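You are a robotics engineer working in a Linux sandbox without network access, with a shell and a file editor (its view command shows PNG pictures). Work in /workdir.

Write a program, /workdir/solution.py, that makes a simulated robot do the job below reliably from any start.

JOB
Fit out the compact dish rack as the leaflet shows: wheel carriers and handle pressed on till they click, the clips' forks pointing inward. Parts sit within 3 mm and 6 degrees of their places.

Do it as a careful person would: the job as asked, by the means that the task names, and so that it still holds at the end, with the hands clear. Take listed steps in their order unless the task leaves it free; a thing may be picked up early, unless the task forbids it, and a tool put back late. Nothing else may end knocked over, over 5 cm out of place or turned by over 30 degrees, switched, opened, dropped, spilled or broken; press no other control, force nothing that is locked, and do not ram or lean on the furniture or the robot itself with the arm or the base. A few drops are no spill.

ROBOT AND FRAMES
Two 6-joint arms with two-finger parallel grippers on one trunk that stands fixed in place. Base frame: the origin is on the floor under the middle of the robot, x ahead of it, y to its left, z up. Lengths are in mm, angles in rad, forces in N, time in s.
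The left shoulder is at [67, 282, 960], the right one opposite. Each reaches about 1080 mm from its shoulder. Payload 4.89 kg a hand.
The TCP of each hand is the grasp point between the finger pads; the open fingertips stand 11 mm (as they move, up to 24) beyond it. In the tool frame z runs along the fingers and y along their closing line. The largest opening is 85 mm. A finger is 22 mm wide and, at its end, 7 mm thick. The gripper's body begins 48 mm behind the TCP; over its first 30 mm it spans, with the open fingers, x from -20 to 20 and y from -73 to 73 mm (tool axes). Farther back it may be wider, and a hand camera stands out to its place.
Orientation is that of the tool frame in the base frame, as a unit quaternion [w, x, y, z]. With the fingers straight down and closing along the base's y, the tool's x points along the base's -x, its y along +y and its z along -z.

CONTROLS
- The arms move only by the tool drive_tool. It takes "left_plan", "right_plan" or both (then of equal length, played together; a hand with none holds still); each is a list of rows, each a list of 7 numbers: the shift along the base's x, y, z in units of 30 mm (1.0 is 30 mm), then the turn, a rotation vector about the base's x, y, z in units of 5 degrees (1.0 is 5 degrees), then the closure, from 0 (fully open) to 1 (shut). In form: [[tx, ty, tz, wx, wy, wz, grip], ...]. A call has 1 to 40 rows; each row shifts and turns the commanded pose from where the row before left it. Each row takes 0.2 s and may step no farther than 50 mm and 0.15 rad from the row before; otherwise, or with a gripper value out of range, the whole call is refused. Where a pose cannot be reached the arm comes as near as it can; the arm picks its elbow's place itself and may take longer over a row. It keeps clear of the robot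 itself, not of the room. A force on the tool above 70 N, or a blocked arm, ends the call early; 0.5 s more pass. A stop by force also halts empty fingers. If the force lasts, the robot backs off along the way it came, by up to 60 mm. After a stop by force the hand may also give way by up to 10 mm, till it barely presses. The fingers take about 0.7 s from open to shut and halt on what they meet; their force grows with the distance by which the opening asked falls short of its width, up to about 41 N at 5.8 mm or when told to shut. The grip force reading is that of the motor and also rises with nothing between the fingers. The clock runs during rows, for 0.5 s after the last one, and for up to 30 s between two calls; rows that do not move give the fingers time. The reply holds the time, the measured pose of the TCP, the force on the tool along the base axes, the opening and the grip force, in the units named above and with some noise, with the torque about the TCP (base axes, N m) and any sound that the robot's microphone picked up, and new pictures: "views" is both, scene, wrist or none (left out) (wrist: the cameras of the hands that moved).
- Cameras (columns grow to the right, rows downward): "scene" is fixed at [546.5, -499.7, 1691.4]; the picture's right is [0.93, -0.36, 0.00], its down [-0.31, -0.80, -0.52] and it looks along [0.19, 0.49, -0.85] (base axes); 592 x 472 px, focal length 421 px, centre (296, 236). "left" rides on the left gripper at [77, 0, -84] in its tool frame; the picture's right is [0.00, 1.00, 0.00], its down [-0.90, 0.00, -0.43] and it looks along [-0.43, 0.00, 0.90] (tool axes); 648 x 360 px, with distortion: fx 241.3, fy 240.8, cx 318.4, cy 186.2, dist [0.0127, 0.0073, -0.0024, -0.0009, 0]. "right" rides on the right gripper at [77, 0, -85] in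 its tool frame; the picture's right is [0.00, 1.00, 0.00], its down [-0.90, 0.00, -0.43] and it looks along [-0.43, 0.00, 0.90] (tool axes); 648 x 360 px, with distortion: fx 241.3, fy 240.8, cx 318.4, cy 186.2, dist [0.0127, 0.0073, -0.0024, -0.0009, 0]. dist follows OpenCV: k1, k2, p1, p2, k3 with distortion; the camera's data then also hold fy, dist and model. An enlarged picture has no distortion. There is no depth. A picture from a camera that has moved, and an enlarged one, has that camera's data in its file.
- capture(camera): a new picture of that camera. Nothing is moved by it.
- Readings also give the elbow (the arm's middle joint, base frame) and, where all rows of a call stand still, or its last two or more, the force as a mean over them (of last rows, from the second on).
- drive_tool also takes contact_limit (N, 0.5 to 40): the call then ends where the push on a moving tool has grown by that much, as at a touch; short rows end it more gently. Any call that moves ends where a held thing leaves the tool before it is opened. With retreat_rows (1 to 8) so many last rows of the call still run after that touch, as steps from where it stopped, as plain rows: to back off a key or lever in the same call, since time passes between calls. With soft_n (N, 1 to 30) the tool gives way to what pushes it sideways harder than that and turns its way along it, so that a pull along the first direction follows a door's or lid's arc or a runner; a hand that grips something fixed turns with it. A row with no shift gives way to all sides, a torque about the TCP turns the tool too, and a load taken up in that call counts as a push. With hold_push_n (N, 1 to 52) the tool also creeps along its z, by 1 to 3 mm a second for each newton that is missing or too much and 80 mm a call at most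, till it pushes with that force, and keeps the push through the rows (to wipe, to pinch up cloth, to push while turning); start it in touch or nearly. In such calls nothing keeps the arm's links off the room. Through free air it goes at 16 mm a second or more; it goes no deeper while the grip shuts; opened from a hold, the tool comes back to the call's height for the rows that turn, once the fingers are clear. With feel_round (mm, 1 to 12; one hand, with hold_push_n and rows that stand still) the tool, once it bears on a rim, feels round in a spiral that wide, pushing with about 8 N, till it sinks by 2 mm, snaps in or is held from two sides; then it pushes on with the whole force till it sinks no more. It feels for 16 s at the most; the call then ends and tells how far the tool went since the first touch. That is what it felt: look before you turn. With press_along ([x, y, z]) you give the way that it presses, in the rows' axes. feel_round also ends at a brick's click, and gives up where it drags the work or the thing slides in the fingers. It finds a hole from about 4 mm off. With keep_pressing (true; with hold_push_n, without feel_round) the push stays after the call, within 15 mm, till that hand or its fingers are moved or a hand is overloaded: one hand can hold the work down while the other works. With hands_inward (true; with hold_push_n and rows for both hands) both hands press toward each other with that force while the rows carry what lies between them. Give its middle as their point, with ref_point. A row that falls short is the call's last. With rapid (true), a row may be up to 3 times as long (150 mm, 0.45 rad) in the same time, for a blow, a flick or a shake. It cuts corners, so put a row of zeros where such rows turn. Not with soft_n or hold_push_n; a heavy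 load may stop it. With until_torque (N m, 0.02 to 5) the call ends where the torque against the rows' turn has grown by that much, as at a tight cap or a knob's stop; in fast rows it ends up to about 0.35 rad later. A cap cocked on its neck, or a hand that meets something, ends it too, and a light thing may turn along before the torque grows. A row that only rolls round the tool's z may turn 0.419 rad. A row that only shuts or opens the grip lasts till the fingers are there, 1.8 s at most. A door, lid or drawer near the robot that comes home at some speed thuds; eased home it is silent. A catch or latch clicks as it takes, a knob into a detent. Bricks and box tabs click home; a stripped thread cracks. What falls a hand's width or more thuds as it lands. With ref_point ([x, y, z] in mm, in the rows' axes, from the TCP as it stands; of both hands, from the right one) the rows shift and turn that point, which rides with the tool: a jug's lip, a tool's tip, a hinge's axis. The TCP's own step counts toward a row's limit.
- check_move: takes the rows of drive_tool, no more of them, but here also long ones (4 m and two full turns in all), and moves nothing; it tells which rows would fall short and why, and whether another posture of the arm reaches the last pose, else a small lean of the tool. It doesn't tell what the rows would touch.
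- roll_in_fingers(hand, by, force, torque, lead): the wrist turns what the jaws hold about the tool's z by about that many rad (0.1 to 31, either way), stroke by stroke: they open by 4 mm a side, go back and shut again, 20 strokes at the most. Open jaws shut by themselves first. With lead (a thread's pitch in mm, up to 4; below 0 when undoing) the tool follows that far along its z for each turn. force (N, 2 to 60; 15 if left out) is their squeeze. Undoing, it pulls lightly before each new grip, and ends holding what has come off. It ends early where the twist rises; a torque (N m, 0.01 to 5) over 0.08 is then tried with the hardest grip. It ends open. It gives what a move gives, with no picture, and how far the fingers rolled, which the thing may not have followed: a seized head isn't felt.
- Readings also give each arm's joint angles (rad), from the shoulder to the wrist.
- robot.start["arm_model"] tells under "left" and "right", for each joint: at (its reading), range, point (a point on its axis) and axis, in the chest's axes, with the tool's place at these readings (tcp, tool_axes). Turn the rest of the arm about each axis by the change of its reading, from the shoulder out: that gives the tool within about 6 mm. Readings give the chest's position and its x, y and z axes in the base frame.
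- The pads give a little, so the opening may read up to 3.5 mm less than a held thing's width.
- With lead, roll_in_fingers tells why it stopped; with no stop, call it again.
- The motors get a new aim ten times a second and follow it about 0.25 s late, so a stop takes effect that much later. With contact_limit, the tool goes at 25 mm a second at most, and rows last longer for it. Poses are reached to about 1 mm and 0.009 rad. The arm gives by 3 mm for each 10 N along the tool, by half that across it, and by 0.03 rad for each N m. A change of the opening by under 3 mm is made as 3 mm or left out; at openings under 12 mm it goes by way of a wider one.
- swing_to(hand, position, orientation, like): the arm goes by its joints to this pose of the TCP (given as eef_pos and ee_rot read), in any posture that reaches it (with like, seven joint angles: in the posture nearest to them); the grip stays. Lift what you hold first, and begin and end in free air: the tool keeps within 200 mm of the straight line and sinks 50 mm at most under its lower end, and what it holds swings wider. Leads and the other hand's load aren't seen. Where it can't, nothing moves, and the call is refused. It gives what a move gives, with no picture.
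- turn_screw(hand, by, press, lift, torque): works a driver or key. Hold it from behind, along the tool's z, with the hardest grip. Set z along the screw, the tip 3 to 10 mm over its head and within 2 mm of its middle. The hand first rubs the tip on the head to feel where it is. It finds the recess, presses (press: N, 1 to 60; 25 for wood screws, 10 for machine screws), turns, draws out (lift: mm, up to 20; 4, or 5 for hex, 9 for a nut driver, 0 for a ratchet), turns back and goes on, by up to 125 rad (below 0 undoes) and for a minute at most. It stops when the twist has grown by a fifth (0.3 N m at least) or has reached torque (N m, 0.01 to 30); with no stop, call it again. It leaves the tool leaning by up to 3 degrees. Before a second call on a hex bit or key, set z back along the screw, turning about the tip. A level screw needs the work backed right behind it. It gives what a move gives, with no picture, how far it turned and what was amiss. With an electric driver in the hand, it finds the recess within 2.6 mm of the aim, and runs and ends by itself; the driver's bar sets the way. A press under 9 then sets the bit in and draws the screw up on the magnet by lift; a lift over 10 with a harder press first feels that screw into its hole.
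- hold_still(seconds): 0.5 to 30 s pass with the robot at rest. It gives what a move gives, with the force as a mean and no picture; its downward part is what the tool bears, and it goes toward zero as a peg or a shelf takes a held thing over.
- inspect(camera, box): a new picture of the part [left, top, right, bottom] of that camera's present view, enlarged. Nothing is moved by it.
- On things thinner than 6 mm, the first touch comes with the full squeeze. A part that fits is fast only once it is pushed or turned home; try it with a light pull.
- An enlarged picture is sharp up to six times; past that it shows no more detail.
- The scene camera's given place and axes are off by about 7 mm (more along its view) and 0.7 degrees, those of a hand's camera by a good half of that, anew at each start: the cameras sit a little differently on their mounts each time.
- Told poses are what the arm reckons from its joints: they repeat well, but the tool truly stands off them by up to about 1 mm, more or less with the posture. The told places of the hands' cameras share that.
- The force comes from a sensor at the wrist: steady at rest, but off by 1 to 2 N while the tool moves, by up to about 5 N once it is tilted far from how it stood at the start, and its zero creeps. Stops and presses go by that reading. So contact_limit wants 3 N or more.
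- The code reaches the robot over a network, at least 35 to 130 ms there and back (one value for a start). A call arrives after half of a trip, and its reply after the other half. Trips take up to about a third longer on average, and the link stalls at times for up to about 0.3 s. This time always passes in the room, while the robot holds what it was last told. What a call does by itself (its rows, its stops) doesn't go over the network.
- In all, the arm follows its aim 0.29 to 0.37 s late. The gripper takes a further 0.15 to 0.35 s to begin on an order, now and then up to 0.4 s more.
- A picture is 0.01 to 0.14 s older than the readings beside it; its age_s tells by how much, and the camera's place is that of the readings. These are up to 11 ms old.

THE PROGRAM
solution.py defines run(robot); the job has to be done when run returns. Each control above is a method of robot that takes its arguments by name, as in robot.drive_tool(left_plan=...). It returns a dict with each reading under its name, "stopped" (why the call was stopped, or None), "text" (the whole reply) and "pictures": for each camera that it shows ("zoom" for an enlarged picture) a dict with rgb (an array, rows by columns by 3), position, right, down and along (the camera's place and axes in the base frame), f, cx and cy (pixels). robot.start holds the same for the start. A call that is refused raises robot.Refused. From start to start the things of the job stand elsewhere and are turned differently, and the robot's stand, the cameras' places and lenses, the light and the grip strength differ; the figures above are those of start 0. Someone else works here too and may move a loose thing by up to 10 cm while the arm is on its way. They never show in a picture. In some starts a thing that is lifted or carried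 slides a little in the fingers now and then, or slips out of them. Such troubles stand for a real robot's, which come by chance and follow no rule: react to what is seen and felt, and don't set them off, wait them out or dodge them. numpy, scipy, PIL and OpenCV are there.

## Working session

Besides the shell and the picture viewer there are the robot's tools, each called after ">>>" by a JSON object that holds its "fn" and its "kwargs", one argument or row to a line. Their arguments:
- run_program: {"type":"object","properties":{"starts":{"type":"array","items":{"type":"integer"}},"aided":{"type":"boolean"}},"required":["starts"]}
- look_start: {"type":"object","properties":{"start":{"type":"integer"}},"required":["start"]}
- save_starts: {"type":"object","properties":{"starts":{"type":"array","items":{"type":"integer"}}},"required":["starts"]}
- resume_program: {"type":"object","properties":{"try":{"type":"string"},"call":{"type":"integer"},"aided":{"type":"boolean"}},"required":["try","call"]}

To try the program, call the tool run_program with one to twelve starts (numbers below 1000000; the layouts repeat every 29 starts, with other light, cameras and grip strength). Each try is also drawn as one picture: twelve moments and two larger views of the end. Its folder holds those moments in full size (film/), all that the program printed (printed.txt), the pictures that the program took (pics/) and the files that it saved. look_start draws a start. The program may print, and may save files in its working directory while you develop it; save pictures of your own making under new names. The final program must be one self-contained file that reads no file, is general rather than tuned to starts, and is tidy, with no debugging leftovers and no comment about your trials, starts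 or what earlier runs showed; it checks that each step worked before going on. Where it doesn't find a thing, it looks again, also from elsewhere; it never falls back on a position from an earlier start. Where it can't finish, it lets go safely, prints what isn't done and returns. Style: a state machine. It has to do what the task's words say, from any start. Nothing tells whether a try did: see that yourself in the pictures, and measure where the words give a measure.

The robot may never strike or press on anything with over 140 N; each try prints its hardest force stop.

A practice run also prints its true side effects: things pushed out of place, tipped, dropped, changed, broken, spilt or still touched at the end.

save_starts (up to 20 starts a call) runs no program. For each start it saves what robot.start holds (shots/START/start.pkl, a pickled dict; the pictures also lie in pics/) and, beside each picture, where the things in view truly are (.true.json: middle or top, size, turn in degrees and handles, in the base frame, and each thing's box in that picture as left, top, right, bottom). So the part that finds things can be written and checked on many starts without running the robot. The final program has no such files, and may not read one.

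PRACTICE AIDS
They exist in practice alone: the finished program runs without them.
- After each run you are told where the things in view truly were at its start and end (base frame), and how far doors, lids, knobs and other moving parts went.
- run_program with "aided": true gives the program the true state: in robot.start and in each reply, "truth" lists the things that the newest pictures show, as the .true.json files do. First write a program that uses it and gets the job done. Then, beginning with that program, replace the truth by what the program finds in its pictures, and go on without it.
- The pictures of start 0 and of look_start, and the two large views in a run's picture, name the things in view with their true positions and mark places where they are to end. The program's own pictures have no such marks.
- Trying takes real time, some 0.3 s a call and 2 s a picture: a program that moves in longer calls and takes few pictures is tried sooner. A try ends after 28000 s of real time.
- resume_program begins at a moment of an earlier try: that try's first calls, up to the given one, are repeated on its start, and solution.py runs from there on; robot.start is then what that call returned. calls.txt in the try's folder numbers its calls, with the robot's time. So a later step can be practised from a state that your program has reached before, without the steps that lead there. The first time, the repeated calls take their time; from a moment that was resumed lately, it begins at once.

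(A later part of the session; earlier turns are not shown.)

```bash
cd /workdir && cat src/e_find.py
```

```text
# ---------------------------------------------------------------- finding things on the table

CELL, CORNER, CELLS = 2.0, (440.0, -800.0), (420, 800)
PLACES = CELL * np.moveaxis(np.indices(CELLS), 0, -1) + CORNER


def cells_of(points):
    return tuple(np.clip((points[..., k] - CORNER[k]) / CELL + 0.5, 0, CELLS[k] - 1).astype(np.intp) for k in (0, 1))


def disc(radius):
    reach = int(round(radius / CELL))
    return cv2.getStructuringElement(cv2.MORPH_ELLIPSE, (2 * reach + 1,) * 2)


def depth_within(mask):
    return cv2.distanceTransform(mask.astype(np.uint8), cv2.DIST_L2, 3).clip(0, 500) * CELL


def opened(mask, radius):
    return depth_within(depth_within(mask) <= radius) <= radius


def closed(mask, radius):
    return ~opened(~mask, radius)


def steepest_rise(profile):
    return int(ndimage.correlate1d(profile, [-1] * 6 + [1] * 6, mode="nearest").argmax())


class Survey:
    """What a set of views shows on level planes above the table.

    top marks what lies within the table's near and right edges.
    """

    def __init__(self, views, table):
        self.views, self.table, self.layers = views, table, {}
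        self.masks = [view.masks for view in views]
        bare = self.shows("table", 0).astype(float)
        right = steepest_rise(bare.mean(axis=0))
        near = steepest_rise(bare[:, right:].mean(axis=1))
        self.top = np.zeros(CELLS, np.uint8)
        self.top[near:, right:] = 1

    def laid_out(self, images, height):
        for view, image in zip(self.views, images):
            plane = np.column_stack([CELL * Y, CELL * X, np.r_[CORNER, self.table + height] - view.eye])
            lens = np.column_stack([view.focal * X, view.focal * Y, np.r_[view.centre, 1]])
            yield cv2.warpPerspective(image / np.float32(255), lens @ view.pose[:3, :3].T @ plane, CELLS[::-1],
                                      flags=cv2.INTER_LINEAR | cv2.WARP_INVERSE_MAP)

    def shows(self, tint, height):
        """The share of the views that show this tint at each place of the plane."""
        key = tint, int(round(height / 3))
        if key not in self.layers:
            total = sum(self.laid_out([m[tint] for m in self.masks], 3 * key[1]))
            share = total if tint == "seen" else total / np.maximum(self.shows("seen", height), 0.5)
            self.layers[key] = share.astype(np.float16)
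        return self.layers[key]

    def open_at(self, height, onto="timber"):
        """Whether some view looks through each place of the plane onto bare wood."""
        key = "open", onto, int(round(height / 3))
        if key not in self.layers:
            best = functools.reduce(np.maximum, self.laid_out([m[onto] for m in self.masks], 3 * key[2]))
            self.layers[key] = best.astype(np.float16)
        return self.layers[key]

    def candidates(self, solids, rest, count, period=360, clearest=None):
        """The likeliest poses of a shape that lies in this rest pose and looks the same after a period's turn."""
        yaws = np.arange(0, period, 3 if solids is RACK else 6)
        groups, ring, anchor = template(solids, rest, clearest)
        start = (self.shows(*anchor[:2]) > 0.45) & (cv2.erode(self.top, disc(2)) > 0)
        start[1::2], start[:, 1::2] = False, False
        places = PLACES[start]
        merits = np.zeros((len(yaws), len(places)))
        floor, trust = np.where(self.top, self.open_at(0), 0.7), np.where(self.top, 1.0, 0.35)
        for row, yaw in zip(merits, yaws):
            R = turn(Z, yaw)[:2, :2]
            alive, merit = np.arange(len(places)), np.ones(len(places))
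            for tint, points in groups:
                under = [cells_of(places[alive] + R @ p[:2]) for p in points]
                merit *= np.mean([self.shows(tint, p[2])[c] * trust[c] for p, c in zip(points, under)], axis=0) ** (1 / len(groups))
                alive, merit = alive[merit > 0.45], merit[merit > 0.45]
            around = [cells_of(places[alive] + R @ p[:2]) for p in ring]
            row[alive] = merit * np.mean([np.maximum(floor[c], self.open_at(p[2])[c]) for p, c in zip(ring, around)], axis=0)
        found = []
        while len(found) < count and merits.size and merits.max() > 0.3:
            k, n = np.unravel_index(merits.argmax(), merits.shape)
            found.append((merits[k, n], frame(turn(Z, yaws[k]), np.r_[places[n], self.table]) @ shifted(rest, np.r_[-anchor[2], 0])))
            alike = np.abs((yaws - yaws[k] + period / 2) % period - period / 2) < 50
            merits[np.ix_(alike, np.linalg.norm(places - places[n], axis=1) < 25)] = 0
        return found

    def tumbled(self, kind, bodies, floor, ground, allowed, count):
        """The poses, turned any way, in which a part's contour best runs round something that these bodies don't explain.

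        Its middle is within the allowed places, and it has to lie above the floor and to touch the ground.
        """
        random, middle, size = np.random.default_rng(0), kind.points.mean(axis=0), np.linalg.norm(np.ptp(kind.points, axis=0)) / 2
        others = [Body([s for s in b.solids if s.tint != "wood"], b.pose) for b in bodies]
        tints = {s.tint for s in kind.solids} - {"hole", "slot", "steel", "wire"}
        own = [np.sqrt(np.max([m[tint] for tint in tints], axis=0) * np.float32(255)) for m in self.masks]
        votes = [o * (1 - np.float32(EXPL) * v.silhouette(others, 1.0)) - np.float32(TIMB) * m["timber"] for o, v, m in zip(own, self.views, self.masks)]
        core = [np.insert(PLACES[allowed & (sum(self.laid_out(votes, h)) > 0.5 * np.maximum(self.shows("seen", h), 1.5))], 2, h, axis=1)
                for h in range(3, 150, 6)]
        core = np.concatenate(core) + self.table * Z
        ways, points, normals = contours(kind)

        def merits(poses, blur):
            placed, centres = apply_each(poses, kind.points[:24]), apply_each(poses, [middle])[:, 0]
            pairs = np.concatenate([points - 0.6 * blur * normals, points + blur * normals], axis=1)
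            total, seen = np.zeros((2, len(poses)))
            for view, vote in zip(self.views, votes):
                rows = np.flatnonzero(view.holds(view.project(centres)[0]))
                if len(rows):
                    sights = np.einsum("nij,ni->nj", poses[rows, :3, :3], centres[rows] - view.eye)
                    pixels = view.project(apply_each(poses[rows], pairs[np.abs(sights @ ways.T).argmax(axis=1)]))[0]
                    values = cv2.remap(cv2.GaussianBlur(vote / 255, (0, 0), blur / 2), pixels.astype(np.float32), None, cv2.INTER_LINEAR)
                    inside, outside = np.split(values, 2, axis=1)
                    total[rows] += (inside - outside).mean(axis=1)
                    seen[rows] += 1
            cells, height = cells_of(placed), placed[..., 2] - self.table
            afloat, sunk = ramp((height - ground[cells]).min(axis=1), 6, 40), ramp((floor[cells] - height).max(axis=1), 3, 30)
            return (total / np.maximum(seen, 2) - afloat - sunk) * allowed[cells_of(centres)], placed[:, :8]

        if not len(core):
            return []
        poses = np.tile(np.eye(4), (30000, 1, 1))
        poses[:, :3, :3] = Rotation.from_quat(random.normal(size=(len(poses), 4))).as_matrix()
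        anchors = poses[:, :3, :3] @ random.choice(kind.points, len(poses))[:, :, None]
        poses[:, :3, 3] = random.choice(core, len(poses)) - anchors[..., 0]
        for scatter, kept in ((9, 600), (7, 400), (5, 250), (4, 150), (3, 80), (2, 40), (1.2, 20), (0, count)):
            merit, marks = merits(poses, 2 + scatter / 3)
            left, best = np.argsort(-merit)[:5000], []
            while len(left) and len(best) < kept:
                best.append(left[0])
                left = left[np.abs(marks[left] - marks[left[0]]).max(axis=(1, 2)) > 12]
            if not scatter:
                self.dbg = merit[best], merits  #DEV
                return [poses[k] for k in best if merit[k] > 0.1]
            poses = poses[np.resize(best, 14000)]
            steps = scatter * random.normal(size=(len(poses), 6)) * (np.arange(len(poses)) >= len(best))[:, None]
            centres = apply_each(poses, [middle])[:, 0] + 0.7 * steps[:, :3]
            poses[:, :3, :3] = Rotation.from_rotvec(steps[:, 3:] / size).as_matrix() @ poses[:, :3, :3]
            poses[:, :3, 3] = centres - poses[:, :3, :3] @ middle

    def strangers(self, bodies):
        """The likely and the greatest possible heights of things other than the table and these bodies.

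        A wide pale thing is the leaflet, which leans back; others hide more than they fill.
        """
        odd = [(m["seen"] - m["timber"]) * ~v.silhouette(bodies, 5.0) for v, m in zip(self.views, self.masks)]
        standing = (sum(self.laid_out(odd, 0)) > 0.5) | (self.shows("seen", 0) < 0.5)
        standing &= (self.open_at(0, "table") < 0.7) & (cv2.erode(self.top, disc(8)) > 0)
        standing, heights = opened(standing, 6), np.zeros(CELLS, np.float32)
        for height in range(15, 301, 15):
            heights[closed(standing, 10)] = height
            standing &= self.open_at(height, "table") < 0.7
        leaflet = depth_within(~opened(closed((heights > 0) & (self.shows("pale", 0) > 0.5), 20), 45)) < 25
        slope = 12 + 1.9 * CELL * np.cumsum(leaflet & (heights > 0), axis=0, dtype=np.float32)
        possible = np.where(leaflet, np.minimum(heights, slope), heights)
        return np.where(leaflet, possible, np.minimum(heights, 90 + 2 * depth_within(heights > 0))), possible


def template(solids, rest, clearest):
    """Points on a resting shape's upper faces by tint, points just around it, and the anchor they start from."""
    corners = apply(rest, corners_of(solids))
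    low, high = corners.min(axis=0) - 10, corners.max(axis=0) + 10
    pitch = max(1.0, (high - low).max() / 150)
    grid = np.stack(np.meshgrid(*[np.arange(low[k], high[k], pitch) for k in (0, 1)], [500.0], indexing="ij"), axis=-1)[:, :, 0]
    distance, which = first_hit(Body(solids, rest), grid.reshape(-1, 3), -Z)
    grid[..., 2] -= np.minimum(distance, 500).reshape(grid.shape[:2])
    tints = np.array([s.tint for s in solids] + ["table"])[which].reshape(grid.shape[:2])
    depths = {tint: ndimage.distance_transform_edt(tints == tint) * pitch for tint in sorted(set(tints.ravel()) - {"table", "wire", "hole", "slot"})}
    main = clearest or max(depths, key=lambda tint: depths[tint].max() - 99 * (tint == "steel"))
    anchor = grid.reshape(-1, 3)[depths[main].argmax()]
    offset = np.r_[anchor[:2], 0]
    groups = [(tint, spread_out(grid[depth >= min(3.0, depth.max())] - offset, 14)) for tint, depth in depths.items()]
    away, (rows, columns) = ndimage.distance_transform_edt(tints == "table", return_indices=True)
    grid[..., 2] = grid[rows, columns, 2]
    return groups, spread_out(grid[np.abs(away * pitch - 6) <= pitch] - offset, 28), (main, anchor[2], anchor[:2])


@functools.lru_cache(maxsize=None)
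def contours(kind):
    """Lines of sight, and for each of them points on a part's contour with their outward normals."""
    ways = spread_out(unit(np.random.default_rng(0).normal(size=(4000, 3))), 400)
    ways, middle, found = ways[ways[:, 2] > 0], kind.points.mean(axis=0), []
    steps = np.linspace(-1.1, 1.1, 90) * np.linalg.norm(kind.corners - middle, axis=1).max()
    for way in ways:
        axes = np.array([unit(np.cross(way, X)), unit(np.cross(way, np.cross(way, X)))])
        grid = middle - 300 * way + np.stack(np.meshgrid(steps, steps, indexing="ij"), axis=-1) @ axes
        distance = first_hit(Body(kind.solids, np.eye(4)), grid.reshape(-1, 3), way)[0].reshape(grid.shape[:2])
        covered = np.isfinite(distance)
        rim = covered & ~ndimage.binary_erosion(covered)
        outward = -unit(np.stack(np.gradient(ndimage.gaussian_filter(1.0 * covered, 1)), axis=-1)[rim]) @ axes
        points = grid[rim] + distance[rim][:, None] * way + 0.4 * (steps[1] - steps[0]) * outward
        found.append(np.resize(spread_out(np.hstack([points, outward]), 28), (28, 6)))
    return ways, *np.split(np.array(found), 2, axis=2)
```

```bash
cd /workdir && cat src/g_scene.py
```

```text
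# ---------------------------------------------------------------- what stands on the table

LOOSE_SPREAD = (3, 3, 0.7, 0.003, 0.003, 0.07)
LEANING_SPREAD = (2, 2, 1.0, 0.025, 0.025, 0.03)
TUMBLED_SPREAD = (6, 6, 5, 0.15, 0.15, 0.15)
FITTED_SPREAD = (2, 2, 2, 0.02, 0.02, 0.02)
RACK_SPREAD = (4, 4, 1.5, 0.001, 0.001, 0.02)
MOVED_SPREAD = (8, 8, 4, 0.025, 0.025, 0.04)
NEAR_SPREAD = (1.5, 1.5, 1.0, 0.003, 0.003, 0.005)
HELD_SPREAD = (2.0, 0.5, 2.0, 0.012, 0.06, 0.02)
SLIPPED_SPREAD = (6.0, 0.5, 6.0, 0.015, 0.25, 0.02)
SIDEWAYS_SPREAD = (0.1, 0.6, 0.1, 0.012, 0.001, 0.02)
OFF_SEAT = 3.3


class Part:
    """A part and where it is. seat is the number of its seat once it is fitted; a propped part doesn't lie on the table."""

    def __init__(self, kind, pose, propped=False):
        self.kind, self.pose, self.propped, self.seat, self.stuck = kind, pose, propped, None, False

    @property
    def body(self):
        return Body(self.kind.solids, self.pose)

    def touches(self, body):
        return np.sum(depth_inside(body.solids, apply(inverse(body.pose) @ self.pose, self.kind.points)) > -1) > 10


def right_way_up(kind, pose, views, scenery):
    """The pose, or the one turned over if this is the handle and its marks say so."""
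    if kind is not HANDLE:
        return pose
    kept, turned = (mark_evidence(views, Body(kind.solids, T), HANDLE_MARKS, scenery) for T in (pose, pose @ TURNED_OVER))
    return pose @ TURNED_OVER if turned > kept + 0.2 else pose


def swung_to_tip(view, pose, corner):
    """A held divider's pose, swung between the pads till this lower corner lies where its narrow side is seen to end."""
    strip = view.project(apply(pose, corner + np.arange(55, -70, -0.5)[:, None] * Z))[0]
    light = light_of(view.colours(strip[None]))[0]
    change = np.abs(light[12:] - light[:-12])
    first = np.argmax(change > 0.2)
    tip = strip[first + 6 + change[first:first + 12].argmax()]
    swings = [twist(np.r_[0, 0, 0, angle * view.tool[:3, 1]], view.tool[:3, 3]) @ pose for angle in np.arange(-0.3, 0.3, 0.002)]
    return min(swings, key=lambda T: np.linalg.norm(view.project(apply(T, corner))[0] - tip)) if change[first] > 0.2 else pose


def fit_held(view, kind, pose, scenery):
    """Measures a part in the fingers.

    A divider that is seen edge-on shows little but its tip. The handle may slide far along its length and still look much the same.
    """
    body, axes = Body(kind.solids, pose), {"axes": view.tool[:3, :3], "centre": view.tool[:3, 3]}
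    eye = apply(inverse(pose), view.eye)
    if kind is DIVIDER and abs(eye[0]) < 10 and abs(eye[1]) > 40:
        pose = swung_to_tip(view, fit_pose([view], body, scenery, SIDEWAYS_SPREAD, 3, **axes)[0], 25.5 * np.sign(eye[1]) * Y)
        return fit_pose([view], Body(kind.solids, pose), scenery, HELD_SPREAD, **axes)
    pose, fit = fit_pose([view], body, scenery, HELD_SPREAD, 10, 5, **axes)
    if kind is HANDLE:
        slid = [fit_far_off([view], Body(kind.solids, body.pose @ frame(None, slide * Y)), scenery, SLIPPED_SPREAD, **axes)
                for slide in range(-60, 61, 20)]
        merits = [f.support * likeness([view], Body(kind.solids, T), scenery) * (f.count > 30) for T, f in [(pose, fit), *slid]]
        return slid[np.argmax(merits[1:])] if max(merits) > merits[0] + 0.13 else (pose, fit)
    if fit.support < 0.8:
        slipped, better = fit_far_off([view], body, scenery, SLIPPED_SPREAD, **axes)
        if better.support > 0.6 and better.lead_over(fit) > 0.2:
            return slipped, better
    return pose, fit


class Scene:
    def __init__(self):
        self.table = 740.0
        self.rack = self.holder = None
        self.top, self.strangers = np.ones(CELLS, np.uint8), np.zeros((2, *CELLS), np.float32)
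        self.parts, self.lost, self.reliefs = [], [], {}

    def fixtures(self):
        return [Body(solids, pose) for solids, pose in ((RACK, self.rack), (HOLDER, self.holder)) if pose is not None]

    def bodies(self, without=None, near=None):
        """Everything known, or only what lies near a point."""
        parts = [p for p in self.parts if p is not without and (near is None or np.linalg.norm(p.pose[:2, 3] - near[:2]) < 230)]
        return self.fixtures() + [p.body for p in parts]

    def loose(self, kind=None):
        return [p for p in self.parts if p.seat is None and kind in (None, p.kind)]

    def fitted(self, kind):
        return [p for p in self.parts if p.seat is not None and p.kind is kind]

    def host_of(self, kind):
        """The body that parts of this kind go onto, if it is in place."""
        if kind.host is None:
            return Body(RACK, self.rack)
        return next((p.body for p in self.fitted(kind.host)), None)

    def in_rack(self, part):
        return np.all(np.abs(apply(inverse(self.rack), middle_of(part.body))[:2]) < (135, 200))

    def empty_seats(self, kind):
        return sorted(set(range(len(kind.seats))) - {p.seat for p in self.fitted(kind)})

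    def missing(self, kind):
        return len(self.empty_seats(kind)) - len(self.loose(kind))

    def find_rack(self, survey):
        """Its rough pose. The posts and the handle's plate tell its ends apart."""
        for _, rough in survey.candidates(RACK, np.eye(4), 1, period=180):
            pose, fit = fit_pose(survey.views, Body(RACK, rough), [], RACK_SPREAD, 12)
            if fit.support > 0.35:
                return max((pose, pose @ HALF_TURN), key=lambda T: fit_pose(
                    survey.views, Body(RACK[-7:], T), [Body(RACK[:-7], T)], (1, 1, 1, 1e-3, 1e-3, 1e-3))[1].support)
        return None

    def align(self, views):
        """Shifts one hand's views so that they show the rack where it is known to be, unless the rack has moved."""
        fitted = [part for part in self.parts if part.seat is not None]
        rack, fit = fit_pose(views, Body(RACK, self.rack), [part.body for part in fitted], NEAR_SPREAD, 4)
        log("  aligned", rack[:3, 3] - self.rack[:3, 3], round(fit.support, 2))  #DEV
        if fit.support < 0.45:
            moved, better = fit_far_off(views, Body(RACK, self.rack), [], MOVED_SPREAD)
            if better.lead_over(fit) > 0.1:
                for part in fitted:
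                    part.pose = moved @ inverse(self.rack) @ part.pose
                self.rack = rack = moved
        for view in views:
            view.tool = self.rack @ inverse(rack) @ view.tool

    def find_holder(self, survey):
        """The block that the dividers stand in, as long as one of them is left there."""
        found = [(0.5, self.holder)]
        for slot, period in zip(HOLDER_SLOTS, (360, 180)):
            stocked = HOLDER + [Solid(apply(slot, s.corners), s.tint, s.radius) for s in DIVIDER.solids]
            for _, rough in survey.candidates(stocked, np.eye(4), 7, period, "white"):
                if not Part(DIVIDER, rough).touches(Body(RACK, self.rack)):
                    pose, fit = fit_pose(survey.views, Body(stocked, rough), [Body(RACK, self.rack)], LOOSE_SPREAD, 9)
                    found.append((fit.support, pose))
        return max(found, key=lambda f: f[0])[1]

    def fit_tumbled(self, views, kind, rough, scenery):
        """The pose and fit of a part that may lie any way, and whether it is propped up rather than level on the table."""
        pose, fit = fit_far_off(views, Body(kind.solids, rough), scenery, TUMBLED_SPREAD)
        level, level_fit = fit_pose(views, Body(kind.solids, kind.settled(pose, self.table)), scenery, LOOSE_SPREAD, 4)
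        return (pose, fit, True) if fit.lead_over(level_fit) > 0.1 else (level, level_fit, False)

    def locate(self, views, part, scenery):
        """Measures a loose part. One that doesn't fit as it is thought to lie may be leaning on something."""
        spread = LEANING_SPREAD if part.propped else LOOSE_SPREAD
        pose, fit = fit_pose(views, part.body, scenery, spread, 10, 5 if len(views) == 1 else 1)
        if fit.support < 0.8:
            other, better, propped = self.fit_tumbled(views, part.kind, part.pose, scenery)
            if better.support > 0.6 and better.lead_over(fit) > 0.15:
                pose, fit, part.propped = other, better, propped
        part.pose = right_way_up(part.kind, pose, views, scenery)
        return fit

    def sightings(self, survey, propped):
        """Everything that may be a part that lies on the table or is propped up in one of these poses, with a score."""
        fixed = self.bodies()
        for part in propped:
            part.pose, fit = fit_pose(survey.views, part.body, fixed, LEANING_SPREAD, 6)
            yield fit.support * likeness(survey.views, part.body, fixed), part
        for kind in LEAFLET_ORDER:
            count = len(self.empty_seats(kind))
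            for rank, rest in enumerate(kind.looks if count else ()):
                period = 360 // len(kind.twins) if abs(rest[2, 2]) > 0.9 else 360
                for merit, rough in survey.candidates(kind.solids, rest, count + 3, period):
                    pose, fit = fit_pose(survey.views, Body(kind.solids, rough), fixed, LOOSE_SPREAD, 9)
                    score = 0.93 ** rank * np.sqrt(merit) * fit.support * likeness(survey.views, Body(kind.solids, pose), fixed)
                    yield score, Part(kind, pose)

    def odd_sightings(self, views, kind):
        """Everything that may be a lost part of this kind that fell onto other things, with a score."""
        known, host, last = self.bodies(), self.host_of(kind), [p.pose for p in self.lost if p.kind is kind]
        survey = Survey(views, self.table, [Body([s for s in b.solids if s.tint != "wood"], b.pose) for b in known])
        ground = cv2.dilate(self.heights(known), disc(4))
        roughs = [host.pose @ kind.seats[seat] for seat in self.empty_seats(kind) if host]
        for pose in last:
            points = apply(pose, kind.points)
            roughs.append(shifted(pose, (self.table + ground[cells_of(points)] - points[:, 2]).max() * Z))
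        away = np.min([np.linalg.norm(PLACES - pose[:2, 3], axis=-1) for pose in last], axis=0)
        unfurnished = (depth_within(~opened(self.strangers[1] > 0, 45)) > 12) & (survey.top > 0)
        for reach in (110, 300):
            roughs += survey.fillings(kind, ground, unfurnished & (away < reach), 8)
        for rough in roughs:
            pose, fit, propped = self.fit_tumbled(views, kind, rough, known)
            log("  odd", kind.name, middle_of(Body(kind.solids, pose)).round(), round(fit.support, 2), round(likeness(views, Body(kind.solids, pose), known), 2))  #DEV
            yield 0.8 * fit.support * likeness(views, Body(kind.solids, pose), known), Part(kind, pose, propped)

    def admit(self, sightings, least):
        """Takes the best sightings for parts, as long as they are wanted and their place is free."""
        for score, part in sorted(sightings, key=lambda sighting: -sighting[0]):
            rivals = [p.body for p in self.parts if p.kind is part.kind] if part.propped else self.bodies()
            if score > least and self.missing(part.kind) and not any(map(part.touches, rivals)):
                part.score = score  #DEV
                self.parts.append(part)

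    def check_fitted(self, views):
        """Counts a fitted part as loose again if it isn't seen on its seat."""
        fitted = [p for p in self.parts if p.seat is not None]
        for part in fitted:
            scenery = self.fixtures() + [p.body for p in fitted if p is not part]
            pose, fit = fit_pose(views, part.body, scenery, FITTED_SPREAD, 6)
            if fit.support < 0.65 or part.kind.offset(pose, part.pose) > OFF_SEAT:
                other, better = fit_far_off(views, part.body, scenery, TUMBLED_SPREAD)
                pose, fit = (other, better) if better.lead_over(fit) > 0.15 else (pose, fit)
            log("  fitted", part.kind.name, part.seat, round(part.kind.offset(pose, part.pose), 1), round(fit.support, 2), fit.count)  #DEV
            if fit.support < 0.3 or part.kind.offset(pose, part.pose) > (part.kind.engage if part.kind.clicks else OFF_SEAT):
                part.pose, part.propped, part.seat, part.stuck = pose, True, None, False

    def take_stock(self, survey):
        """Replaces the loose parts and the unknown obstacles by what the survey shows."""
        self.check_fitted(survey.views)
        before = self.loose()
        propped = [Part(p.kind, p.pose, propped=True) for p in before if p.propped]
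        self.parts = [p for p in self.parts if p.seat is not None]
        self.holder = self.find_holder(survey)
        if self.holder is not None:
            propped += [Part(DIVIDER, self.holder @ slot, propped=True) for slot in HOLDER_SLOTS]
        sightings = list(self.sightings(survey, propped))
        self.admit(sightings, 0.45)
        self.lost = [p for p in self.lost + before if self.missing(p.kind) and not any(p.touches(q.body) for q in self.loose(p.kind))]
        self.admit(sightings + [s for kind in {p.kind for p in self.lost} for s in self.odd_sightings(survey.views, kind)], 0.3)
        for part in self.loose():
            self.locate(survey.views, part, self.bodies(part, near=part.pose[:3, 3]))
        self.top, self.strangers = survey.top, np.array(survey.strangers(self.bodies()))

    def relief(self, body):
        """The cells that a body covers, and its heights above the table there."""
        key = id(body.solids), body.pose.tobytes()
        if key not in self.reliefs:
            rows, columns = cells_of(apply(body.pose, corners_of(body.solids)))
            window = np.s_[rows.min():rows.max() + 1, columns.min():columns.max() + 1]
            above = np.insert(PLACES[window], 2, self.table + 500, axis=-1)
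            drop = first_hit(body, above.reshape(-1, 3), -Z)[0].reshape(above.shape[:2])
            self.reliefs[key] = window, np.maximum(500 - drop, 0)
        return self.reliefs[key]

    def heights(self, bodies):
        heights = np.zeros(CELLS, np.float32)
        for window, relief in map(self.relief, bodies):
            heights[window] = np.maximum(heights[window], relief)
        return heights


class Obstacles:
    """Height maps of all but one part. Whatever is above them can also go straight up."""

    def __init__(self, scene, without=None):
        self.table = scene.table
        heights, possible = np.maximum(scene.strangers[0], scene.heights(scene.bodies(without))), scene.strangers[1]
        self.tight, self.roomy, self.ample = (self.grown(heights, margin) for margin in (2.0, 9.0, 20.0))
        self.doubtful = self.grown(possible, 6.0)
        self.wide = self.table + cv2.dilate(heights, np.ones((41, 41), np.uint8))
        self.room = np.minimum(depth_within(heights == 0), depth_within(scene.top > 0))

    def grown(self, heights, margin):
        heights = cv2.dilate(heights, disc(margin))
        return self.table + heights + margin * (heights > 0)

    def placed(self, arm, joints, points):
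        """Cells and heights of points in the tool frame, and whether the links behind the hand are clear."""
        poses, (bend, end, inner, outer) = arm.links(joints)
        points = apply_each(poses.astype(np.float32), points.astype(np.float32))
        links = np.stack([outer, inner, (inner + end) / 2, end, 1.3 * end - 0.3 * inner, 0.8 * end + 0.2 * bend], axis=1)
        return cells_of(points), points[..., 2], (links[..., 2] - 62 > self.wide[cells_of(links)]).all(axis=1)

    def cost(self, arm, joints, points):
        """How close the arm and these points come to things; infinite where they touch."""
        cells, height, clear = self.placed(arm, joints, points)
        close = (height < self.roomy[cells]).sum(axis=1)
        cost = 1.5 * ramp(close, -10, 40) * (close > 0) + 3.0 * (height < self.doubtful[cells]).any(axis=1)
        return np.where(clear & (height > self.tight[cells]).all(axis=1), cost, np.inf)

    def passable(self, arm, joints, points):
        """Whether there is room enough to move through these postures at speed."""
        cells, height, clear = self.placed(arm, joints, points)
        return clear.all() and (height > np.maximum(self.ample[cells], self.table + 20)).all()
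```

```bash
cd /workdir && cat src/i_job.py
```

```text
# ---------------------------------------------------------------- the job

# Where the hands look from: ahead, outward, height, yaw outward and tilt forward.
OUTLOOKS = ((680, 370, 1090, 0, 0), (930, 420, 1090, -90, 15), (880, 100, 1075, 0, 12),
            (690, 60, 1060, 0, 0), (770, 60, 1040, 80, 0))
OUTLOOK_CHANGES = ((0, 0, 0, 0, 0), (-40, 50, 10, -25, 5), (-15, -30, 0, 25, 5))
WIDE_BOX, FINGER_BOX = (81, 0, 567, 270), (130, 144, 518, 360)
# Where a part is let down in turn: along the pads and across them.
PROBES = ((0, 0), (1.7, 0), (-1.7, 0), (0, 1.3), (0, -1.3), (3.4, 0), (-3.4, 0))
HARDEST_PRESS, HOLDER_DEPTH = 52.0, 21.0
MOST_TRIES, MOST_SETBACKS, MOST_MISHAPS, MOST_MOVES = 4, 3, 16, 80


class Job:
    """Each state is a method that returns the next state. A Mishap leads to recover.

    move is the pick and place under way; held is the pose of its part in the tool frame while the hand has it.
    """

    def __init__(self, robot):
        self.robot, self.scene = robot, Scene()
        self.arms = [Arm(robot, side) for side in ("left", "right")]
        self.move = self.held = self.seen_goal = None
        self.surveys = self.vain_surveys = self.mishaps = self.moves = self.tries = self.setbacks = 0
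        self.idle, self.checked, self.unsure = 0.0, False, False

    def run(self):
        state = self.survey
        while state:
            log("==", state.__name__)  #DEV
            try:
                state = state()
            except (Mishap, self.robot.Refused) as mishap:
                print("Trouble:", mishap)
                trouble(self, mishap)  #DEV
                self.mishaps += 1
                if state == self.finish:
                    break
                state = self.recover if self.mishaps < MOST_MISHAPS + 6 else self.finish
        self.report()

    # ---- moving about

    def travel(self, arm, goal):
        """Takes the hand to the goal with what it holds, after the other hand has made way."""
        for other in self.arms:
            if other is not arm and gap(other.pose, other.parked)[0] > 20:
                self.drive(other, other.parked)
        self.drive(arm, goal)

    def drive(self, arm, goal):
        holding = self.held is not None and arm is self.move.arm
        width = round(arm.width)
        points = hand_points(width, width)
        if holding:
            points = np.concatenate([points, apply(self.held, self.move.part.kind.points)])
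        arm.aim = arm.pose
        wary = {"contact_limit": 10} if holding and self.scene.lost else {}
        stopped = arm.follow(route(arm, Obstacles(self.scene, self.move.part if holding else None), goal, points), **wary)
        if holding and not self.grips():
            self.move.part.pose = arm.pose @ self.held
            raise Mishap("the %s slipped out" % self.move.part.kind.name)
        if stopped or gap(arm.pose, goal)[0] > 5 or gap(arm.pose, goal)[1] > 4:
            raise Mishap("the %s hand didn't get where it should" % arm.side)

    def hover_over(self, tool):
        """A pose above the move's tool pose, and the widest opening that has room there."""
        arm, obstacles = self.move.arm, Obstacles(self.scene, self.move.part)
        for opening, rise in itertools.product((FULL_OPENING, 60.0), (HOVER, HOVER + 25, HOVER + 50)):
            if np.isfinite(hand_costs(arm, obstacles, shifted(tool, (rise - 12) * Z)[None], hand_points(opening, opening), 12)):
                return shifted(tool, rise * Z), opening
        return shifted(tool, HOVER * Z), self.move.grasp.opening

    def lift(self, height=HOVER):
        arm = self.move.arm
        arm.aim = arm.pose
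        rises = [shifted(arm.pose, share * height * Z) for share in (1, 0.75, 0.5, 0.25)]
        if arm.follow([rises[np.argmax(arm.joints_for(rises)[0][:, 2] > 0.1)]], step=20):
            raise Mishap("the %s hand was stopped as it rose" % arm.side)

    def grips(self):
        width = self.move.grasp.width
        return max(width - 5, 0.4 * width) < self.move.arm.width < width + 4

    def lower(self, tool, engage, inside, touch):
        """Lets the held part down onto a seat, probing around it more widely with each try.

        Returns whether the part got in, which is when the hand comes nearer to the tool pose than inside.
        """
        arm, height = self.move.arm, engage + 4
        for offset in (1 + self.tries / 2) * np.array(PROBES) @ unit(tool[:3, :2].T * (1, 1, 0)):
            arm.settle(shifted(tool, offset + height * Z))
            arm.follow([shifted(tool, offset - 2 * Z)], contact_limit=touch)
            log_arm(arm, "probe" if offset.any() else "in", tool)  #DEV
            if arm.height_over(tool) < inside or not self.grips():
                return self.grips()
            height = max(height, arm.height_over(tool) + 3)
            arm.follow([shifted(arm.aim, (height - arm.height_over(tool)) * Z)])
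        return False

    def press(self, tool):
        """Pushes the part on in small steps, firmly if it has to click, and eases off again. Returns whether it is home."""
        arm, kind = self.move.arm, self.move.part.kind
        for _ in range(16):
            home = "snap" in arm.heard if kind.clicks else arm.height_over(tool) < 0.5
            if home or arm.force[2] - self.idle > (HARDEST_PRESS if kind.clicks else 8) or arm.height_over(tool) < -6:
                break
            if arm.follow([shifted(arm.aim, -2.5 * Z)], rest=2):
                break
            log_arm(arm, "pressed", tool)  #DEV
        if arm.force[2] - self.idle > 4:
            arm.follow([arm.pose], step=4)
            log_arm(arm, "eased", tool)  #DEV
        return "snap" in arm.heard if kind.clicks else arm.height_over(tool) < 8

    # ---- looking

    def sweep(self, arm):
        """Pictures of the table from one hand, and at first one of its fingers."""
        views, outward = [], -arm.inward
        arm.set_opening(FULL_OPENING)
        for x, y, z, yaw, tilt in np.add(OUTLOOKS, OUTLOOK_CHANGES[self.surveys % len(OUTLOOK_CHANGES)]):
            self.travel(arm, arm.drawn_back(frame(turn(Y, -tilt) @ turn(Z, yaw * outward) @ DOWN, (x, 20 + y * outward, z))))
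            views.append(arm.snap(WIDE_BOX))
            if len(views) == 1 and self.scene.rack is None:
                arm.finger_view = arm.snap(FINGER_BOX)
        return views

    def calibrate(self, sweeps):
        """Finds the rack, and by it and the fingers how each camera sits on its hand."""
        for arm, views in sweeps.items():
            calibrate(views, arm.finger_view)
        rough = self.scene.find_rack(Survey(sum(sweeps.values(), []), self.scene.table))
        if rough is None:
            raise Mishap("the rack isn't to be seen")
        racks = []
        for arm, views in sweeps.items():
            rack = fit_pose(views, Body(RACK, rough), [], RACK_SPREAD, 8)[0]
            for _ in range(3):
                rack, fit = calibrate(views, arm.finger_view, rack)
            log("calibrated", arm.side, rack[:3, 3], fit.support, (inverse(arm.told_mount) @ views[0].mount)[:3, 3])  #DEV
            arm.mount = views[0].mount
            racks.append(rack)
        rack = np.mean(racks, axis=0)
        self.scene.rack = frame(turn(Z, np.degrees(np.arctan2(rack[1, 0], rack[0, 0]))), rack[:3, 3])
        self.scene.table = rack[2, 3]

    def look_at(self, pose):
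        """A picture of the move's part at this pose, and the other things around there."""
        part = self.move.part
        return self.move.arm.look_at(apply(pose, part.kind.corners), 25), self.scene.bodies(part, near=pose[:3, 3])

    def measure_hold(self):
        """Finds how the part sits in the fingers."""
        kind, tool = self.move.part.kind, self.move.arm.pose
        view, scenery = self.look_at(tool @ self.held)
        pose, fit = fit_held(view, kind, tool @ self.held, scenery)
        show(view, Body(kind.solids, tool @ self.held), pose, fit, scenery)  #DEV
        if fit.support > 0.4:
            self.held = inverse(tool) @ pose
        if self.move.seat is not None and (fit.support < 0.3 or gap(inverse(self.held), self.move.grasp.tool)[0] > 20):
            raise Mishap("the %s has slid too far in the fingers" % kind.name)

    def measure_seat(self):
        """Finds where the move's goal is as this hand sees it. The basket has few cross edges, so all of it is looked at."""
        _, part, arm, _, goal, _ = self.move
        kind, host = part.kind, self.scene.host_of(part.kind)
        if kind.host is None:
            view, rivals = arm.look_at(apply(goal, kind.corners), 45), 1
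        else:
            view, rivals = arm.look_at(apply(host.pose, kind.host.corners), 15), 5
        scenery = [body for body in self.scene.bodies(part, near=goal[:3, 3]) if body.solids is not host.solids]
        scenery.append(Body(kind.solids, view.tool @ self.held))
        pose, fit = fit_pose([view], host, scenery, NEAR_SPREAD, 4, rivals)
        show(view, host, pose, fit, scenery)  #DEV
        if fit.support < 0.42:
            raise Mishap("the seat of the %s isn't where it should be" % kind.name)
        self.seen_goal = pose @ inverse(host.pose) @ goal

    # ---- states

    def survey(self):
        """Looks over the table with both hands, from other places each time until a part has been fitted."""
        try:
            sweeps = {arm: self.sweep(arm) for arm in self.arms}
        finally:
            self.surveys += 1
        if self.scene.rack is None:
            self.calibrate(sweeps)
        for views in sweeps.values():
            self.scene.align(views)
        self.scene.take_stock(Survey(sum(sweeps.values(), []), self.scene.table))
        log_stock(self.scene)  #DEV
        self.checked, self.unsure = True, False
        return self.choose

    def choose(self):
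        """Plans the next move for the leaflet's first unfinished step. A part that fell into the rack goes first."""
        self.move = None
        kind = next((kind for kind in LEAFLET_ORDER if self.scene.empty_seats(kind)), None)
        if self.unsure or (kind is None and not self.checked):
            return self.survey
        if kind is None:
            return self.finish
        if self.mishaps >= MOST_MISHAPS or self.moves >= MOST_MOVES:
            return self.finish
        if self.scene.lost and self.vain_surveys < len(OUTLOOK_CHANGES) - 1:
            self.vain_surveys += 1
            return self.survey
        parts = self.scene.loose(kind)
        choices = [part for part in parts if self.scene.in_rack(part)], parts
        self.move = next(filter(None, (next_move(self.scene, self.arms, choice) for choice in choices if choice)), None)
        if self.move is None:
            drags = filter(None, (next_drag(self.scene, self.arms, part) for part in parts))
            self.move = min(drags, key=lambda move: move.cost, default=None)
        if self.move is None:
            self.vain_surveys += 1
            return self.survey if self.vain_surveys <= len(OUTLOOK_CHANGES) else self.finish
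        self.moves, self.tries, self.setbacks, self.checked = self.moves + 1, 0, 0, False
        log_move(self.move)  #DEV
        return self.approach

    def approach(self):
        """Measures the part from just above it."""
        _, part, arm, grasp, _, _ = self.move
        expected = part.pose
        hover, opening = self.hover_over(expected @ grasp.tool)
        arm.set_opening(opening)
        self.travel(arm, hover)
        view, scenery = self.look_at(expected)
        fit = self.scene.locate([view], part, scenery)
        show(view, Body(part.kind.solids, expected), part.pose, fit, scenery)  #DEV
        if fit.support < 0.45:
            raise Mishap("the %s isn't where it was seen" % part.kind.name)
        if max(gap(part.pose, expected)) > 4:
            return self.choose
        return self.grasp if grasp.width else self.drag

    def grasp(self):
        """Takes the part. Where the fingertips come close to the table, they find its top by touch."""
        _, part, arm, grasp, _, _ = self.move
        tool = part.pose @ grasp.tool
        clearance = apply(tool, hand_points(grasp.width, grasp.opening))[:, 2].min() - self.scene.table
        arm.set_opening(grasp.opening)
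        arm.settle(shifted(tool, arm.height_over(tool) * Z))
        arm.follow([tool], contact_limit=6)
        log_arm(arm, "down", tool)  #DEV
        if arm.height_over(tool) > 3.5:
            raise Mishap("the fingers met something above the " + part.kind.name)
        if clearance < 4 and not part.propped:
            arm.follow([shifted(tool, -(clearance + 5) * Z)], step=1.2, contact_limit=3)
            log_arm(arm, "table", tool)  #DEV
            arm.follow([shifted(arm.aim, (0.7 + fingertip(grasp.width) - fingertip(grasp.opening)) * Z)])
        arm.set_opening(0)
        log_arm(arm, "shut", tool)  #DEV
        if not self.grips():
            raise Mishap("the fingers missed the " + part.kind.name)
        self.held = inverse(arm.pose) @ part.pose
        self.lift()
        return self.carry

    def drag(self):
        """Slides a part under the shut fingertips to where it can be grasped."""
        _, part, arm, grasp, goal, _ = self.move
        tool = part.pose @ grasp.tool
        arm.set_opening(0)
        arm.settle(shifted(tool, arm.height_over(tool) * Z))
        arm.follow([shifted(tool, -4 * Z)], contact_limit=4)
        log_arm(arm, "touch", tool)  #DEV
        if abs(arm.height_over(tool)) > 3.5:
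            raise Mishap("the fingertips didn't find the top of the " + part.kind.name)
        shift = (goal[:3, 3] - part.pose[:3, 3]) * (1, 1, 0)
        arm.follow([shifted(arm.aim, shift)], step=8, hold_push_n=5, press_along=[0, 0, -1])
        log_arm(arm, "dragged", shifted(tool, shift))  #DEV
        self.lift()
        self.move, self.surveys = None, 0
        return self.survey

    def carry(self):
        """Takes the part to just above its goal and checks how it sits in the fingers."""
        _, part, arm, _, goal, seat = self.move
        kind, before = part.kind, self.held
        height = kind.engage + GAP if seat is not None else HOLDER_DEPTH + GAP
        self.travel(arm, shifted(goal, height * Z) @ inverse(self.held))
        self.measure_hold()
        if kind.offset(self.held, before) > 10 and self.tries < MOST_TRIES - 1:
            self.tries += 1
            return self.carry
        return self.set_down if seat is None else self.insert

    def set_down(self):
        """Puts the part on the table, or back into what it stood in."""
        _, part, arm, _, goal, _ = self.move
        tool = goal @ inverse(self.held)
        if part.propped and goal is part.pose:
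            if not self.lower(tool, HOLDER_DEPTH, HOLDER_DEPTH / 2, 4):
                raise Mishap("the %s doesn't go back where it was" % part.kind.name)
            return self.release
        arm.settle(shifted(tool, arm.height_over(tool) * Z))
        arm.follow([shifted(tool, -6 * Z)], contact_limit=4)
        log_arm(arm, "set", tool)  #DEV
        if arm.height_over(tool) > 7:
            rows, columns = cells_of(apply(goal, part.kind.points))
            self.scene.strangers[:, rows, columns] = arm.height_over(tool)
            raise Mishap("something is in the way of setting down the " + part.kind.name)
        part.pose, part.propped = part.kind.settled(arm.pose @ self.held, self.scene.table), False
        return self.release

    def insert(self):
        """Puts the part onto its seat and presses it home."""
        _, part, arm, _, goal, seat = self.move
        kind, self.idle = part.kind, arm.force[2]
        self.measure_seat()
        tool = self.seen_goal @ inverse(self.held)
        arm.heard.clear()
        if self.lower(tool, kind.engage, kind.engage - 6 if kind.clicks else kind.engage / 2, kind.touch):
            part.pose, part.propped, part.seat = goal, False, seat
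            return self.release if self.press(tool) else self.push
        self.tries += 1
        if self.tries >= MOST_TRIES:
            raise Mishap("the %s doesn't go onto its seat" % kind.name)
        return self.carry

    def push(self):
        """Pushes a part that sticks on its seat home with the shut fingertips. Pulling it off would lift the rack."""
        _, part, arm, grasp, _, _ = self.move
        self.held = None
        arm.set_opening(grasp.opening)
        self.lift()
        arm.set_opening(0)
        tool = fingertips_on(apply(self.seen_goal, part.kind.corners[:, 2].max() * Z), arm.pose[:3, :3])
        arm.settle(shifted(tool, arm.height_over(tool) * Z))
        arm.follow([tool], contact_limit=part.kind.touch)
        log_arm(arm, "pushed", tool)  #DEV
        part.stuck = not self.press(tool)
        self.lift()
        return self.verify

    def release(self):
        _, _, arm, grasp, _, seat = self.move
        self.held = None
        arm.set_opening(grasp.opening)
        self.lift()
        return self.choose if seat is None else self.verify

    def verify(self):
        """Looks whether the part sits on its seat. In doubt, a survey decides."""
        _, part, arm, _, _, _ = self.move
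        if np.isfinite(hand_costs(arm, Obstacles(self.scene), arm.pose[None], hand_points(FULL_OPENING, FULL_OPENING), 0)):
            arm.set_opening(FULL_OPENING)
        view, scenery = self.look_at(self.seen_goal)
        pose, fit = fit_pose([view], Body(part.kind.solids, self.seen_goal), scenery, FITTED_SPREAD, 8, 3)
        show(view, Body(part.kind.solids, self.seen_goal), pose, fit, scenery)  #DEV
        self.move, self.surveys, self.vain_surveys = None, 0, 0
        if fit.support < 0.62 or part.kind.offset(pose, self.seen_goal) > 1.5 * OFF_SEAT:
            raise Mishap("the %s doesn't seem to sit right" % part.kind.name)
        return self.choose

    def recover(self):
        """Sets down what the hand still holds; otherwise looks at everything anew. The pose that failed is shunned."""
        if self.move is None:
            return self.survey
        _, part, arm, grasp, goal, _ = self.move
        self.setbacks, self.unsure = self.setbacks + 1, True
        if self.held is None:
            arm.snags.append(part.pose @ grasp.tool)
        elif self.grips() and self.setbacks <= MOST_SETBACKS:
            arm.snags.append(goal @ grasp.tool)
            as_held = self.move._replace(grasp=grasp._replace(tool=inverse(self.held)))
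            self.move, self.tries = way_out(self.scene, self.arms, as_held), 0
            self.lift(GAP)
            return self.carry
        self.let_go()
        try:
            self.lift()
        finally:
            self.move = None
        return self.survey

    def let_go(self):
        """Opens the hand, after lowering what it holds until that rests on something."""
        _, part, arm, grasp, _, _ = self.move
        if self.held is not None and self.grips():
            drop = apply(arm.pose @ self.held, part.kind.corners)[:, 2].min() - self.scene.table
            arm.aim = arm.pose
            arm.follow([shifted(arm.pose, -(drop + 3) * Z)], contact_limit=4)
            part.pose, part.propped = arm.pose @ self.held, True
        self.held = None
        arm.set_opening(max(grasp.opening, arm.opening))

    def finish(self):
        if self.move is not None:
            self.let_go()
        for arm in self.arms:
            self.drive(arm, arm.parked)

    def report(self):
        undone = ["%d x %s" % (len(self.scene.empty_seats(kind)), kind.name) for kind in LEAFLET_ORDER if self.scene.empty_seats(kind)]
        undone += ["a %s that isn't pressed home" % part.kind.name for part in self.scene.parts if part.stuck]
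        print("Not done: " + ", ".join(undone) if undone else "The rack is fitted out.")


def run(robot):
    Job(robot).run()
```

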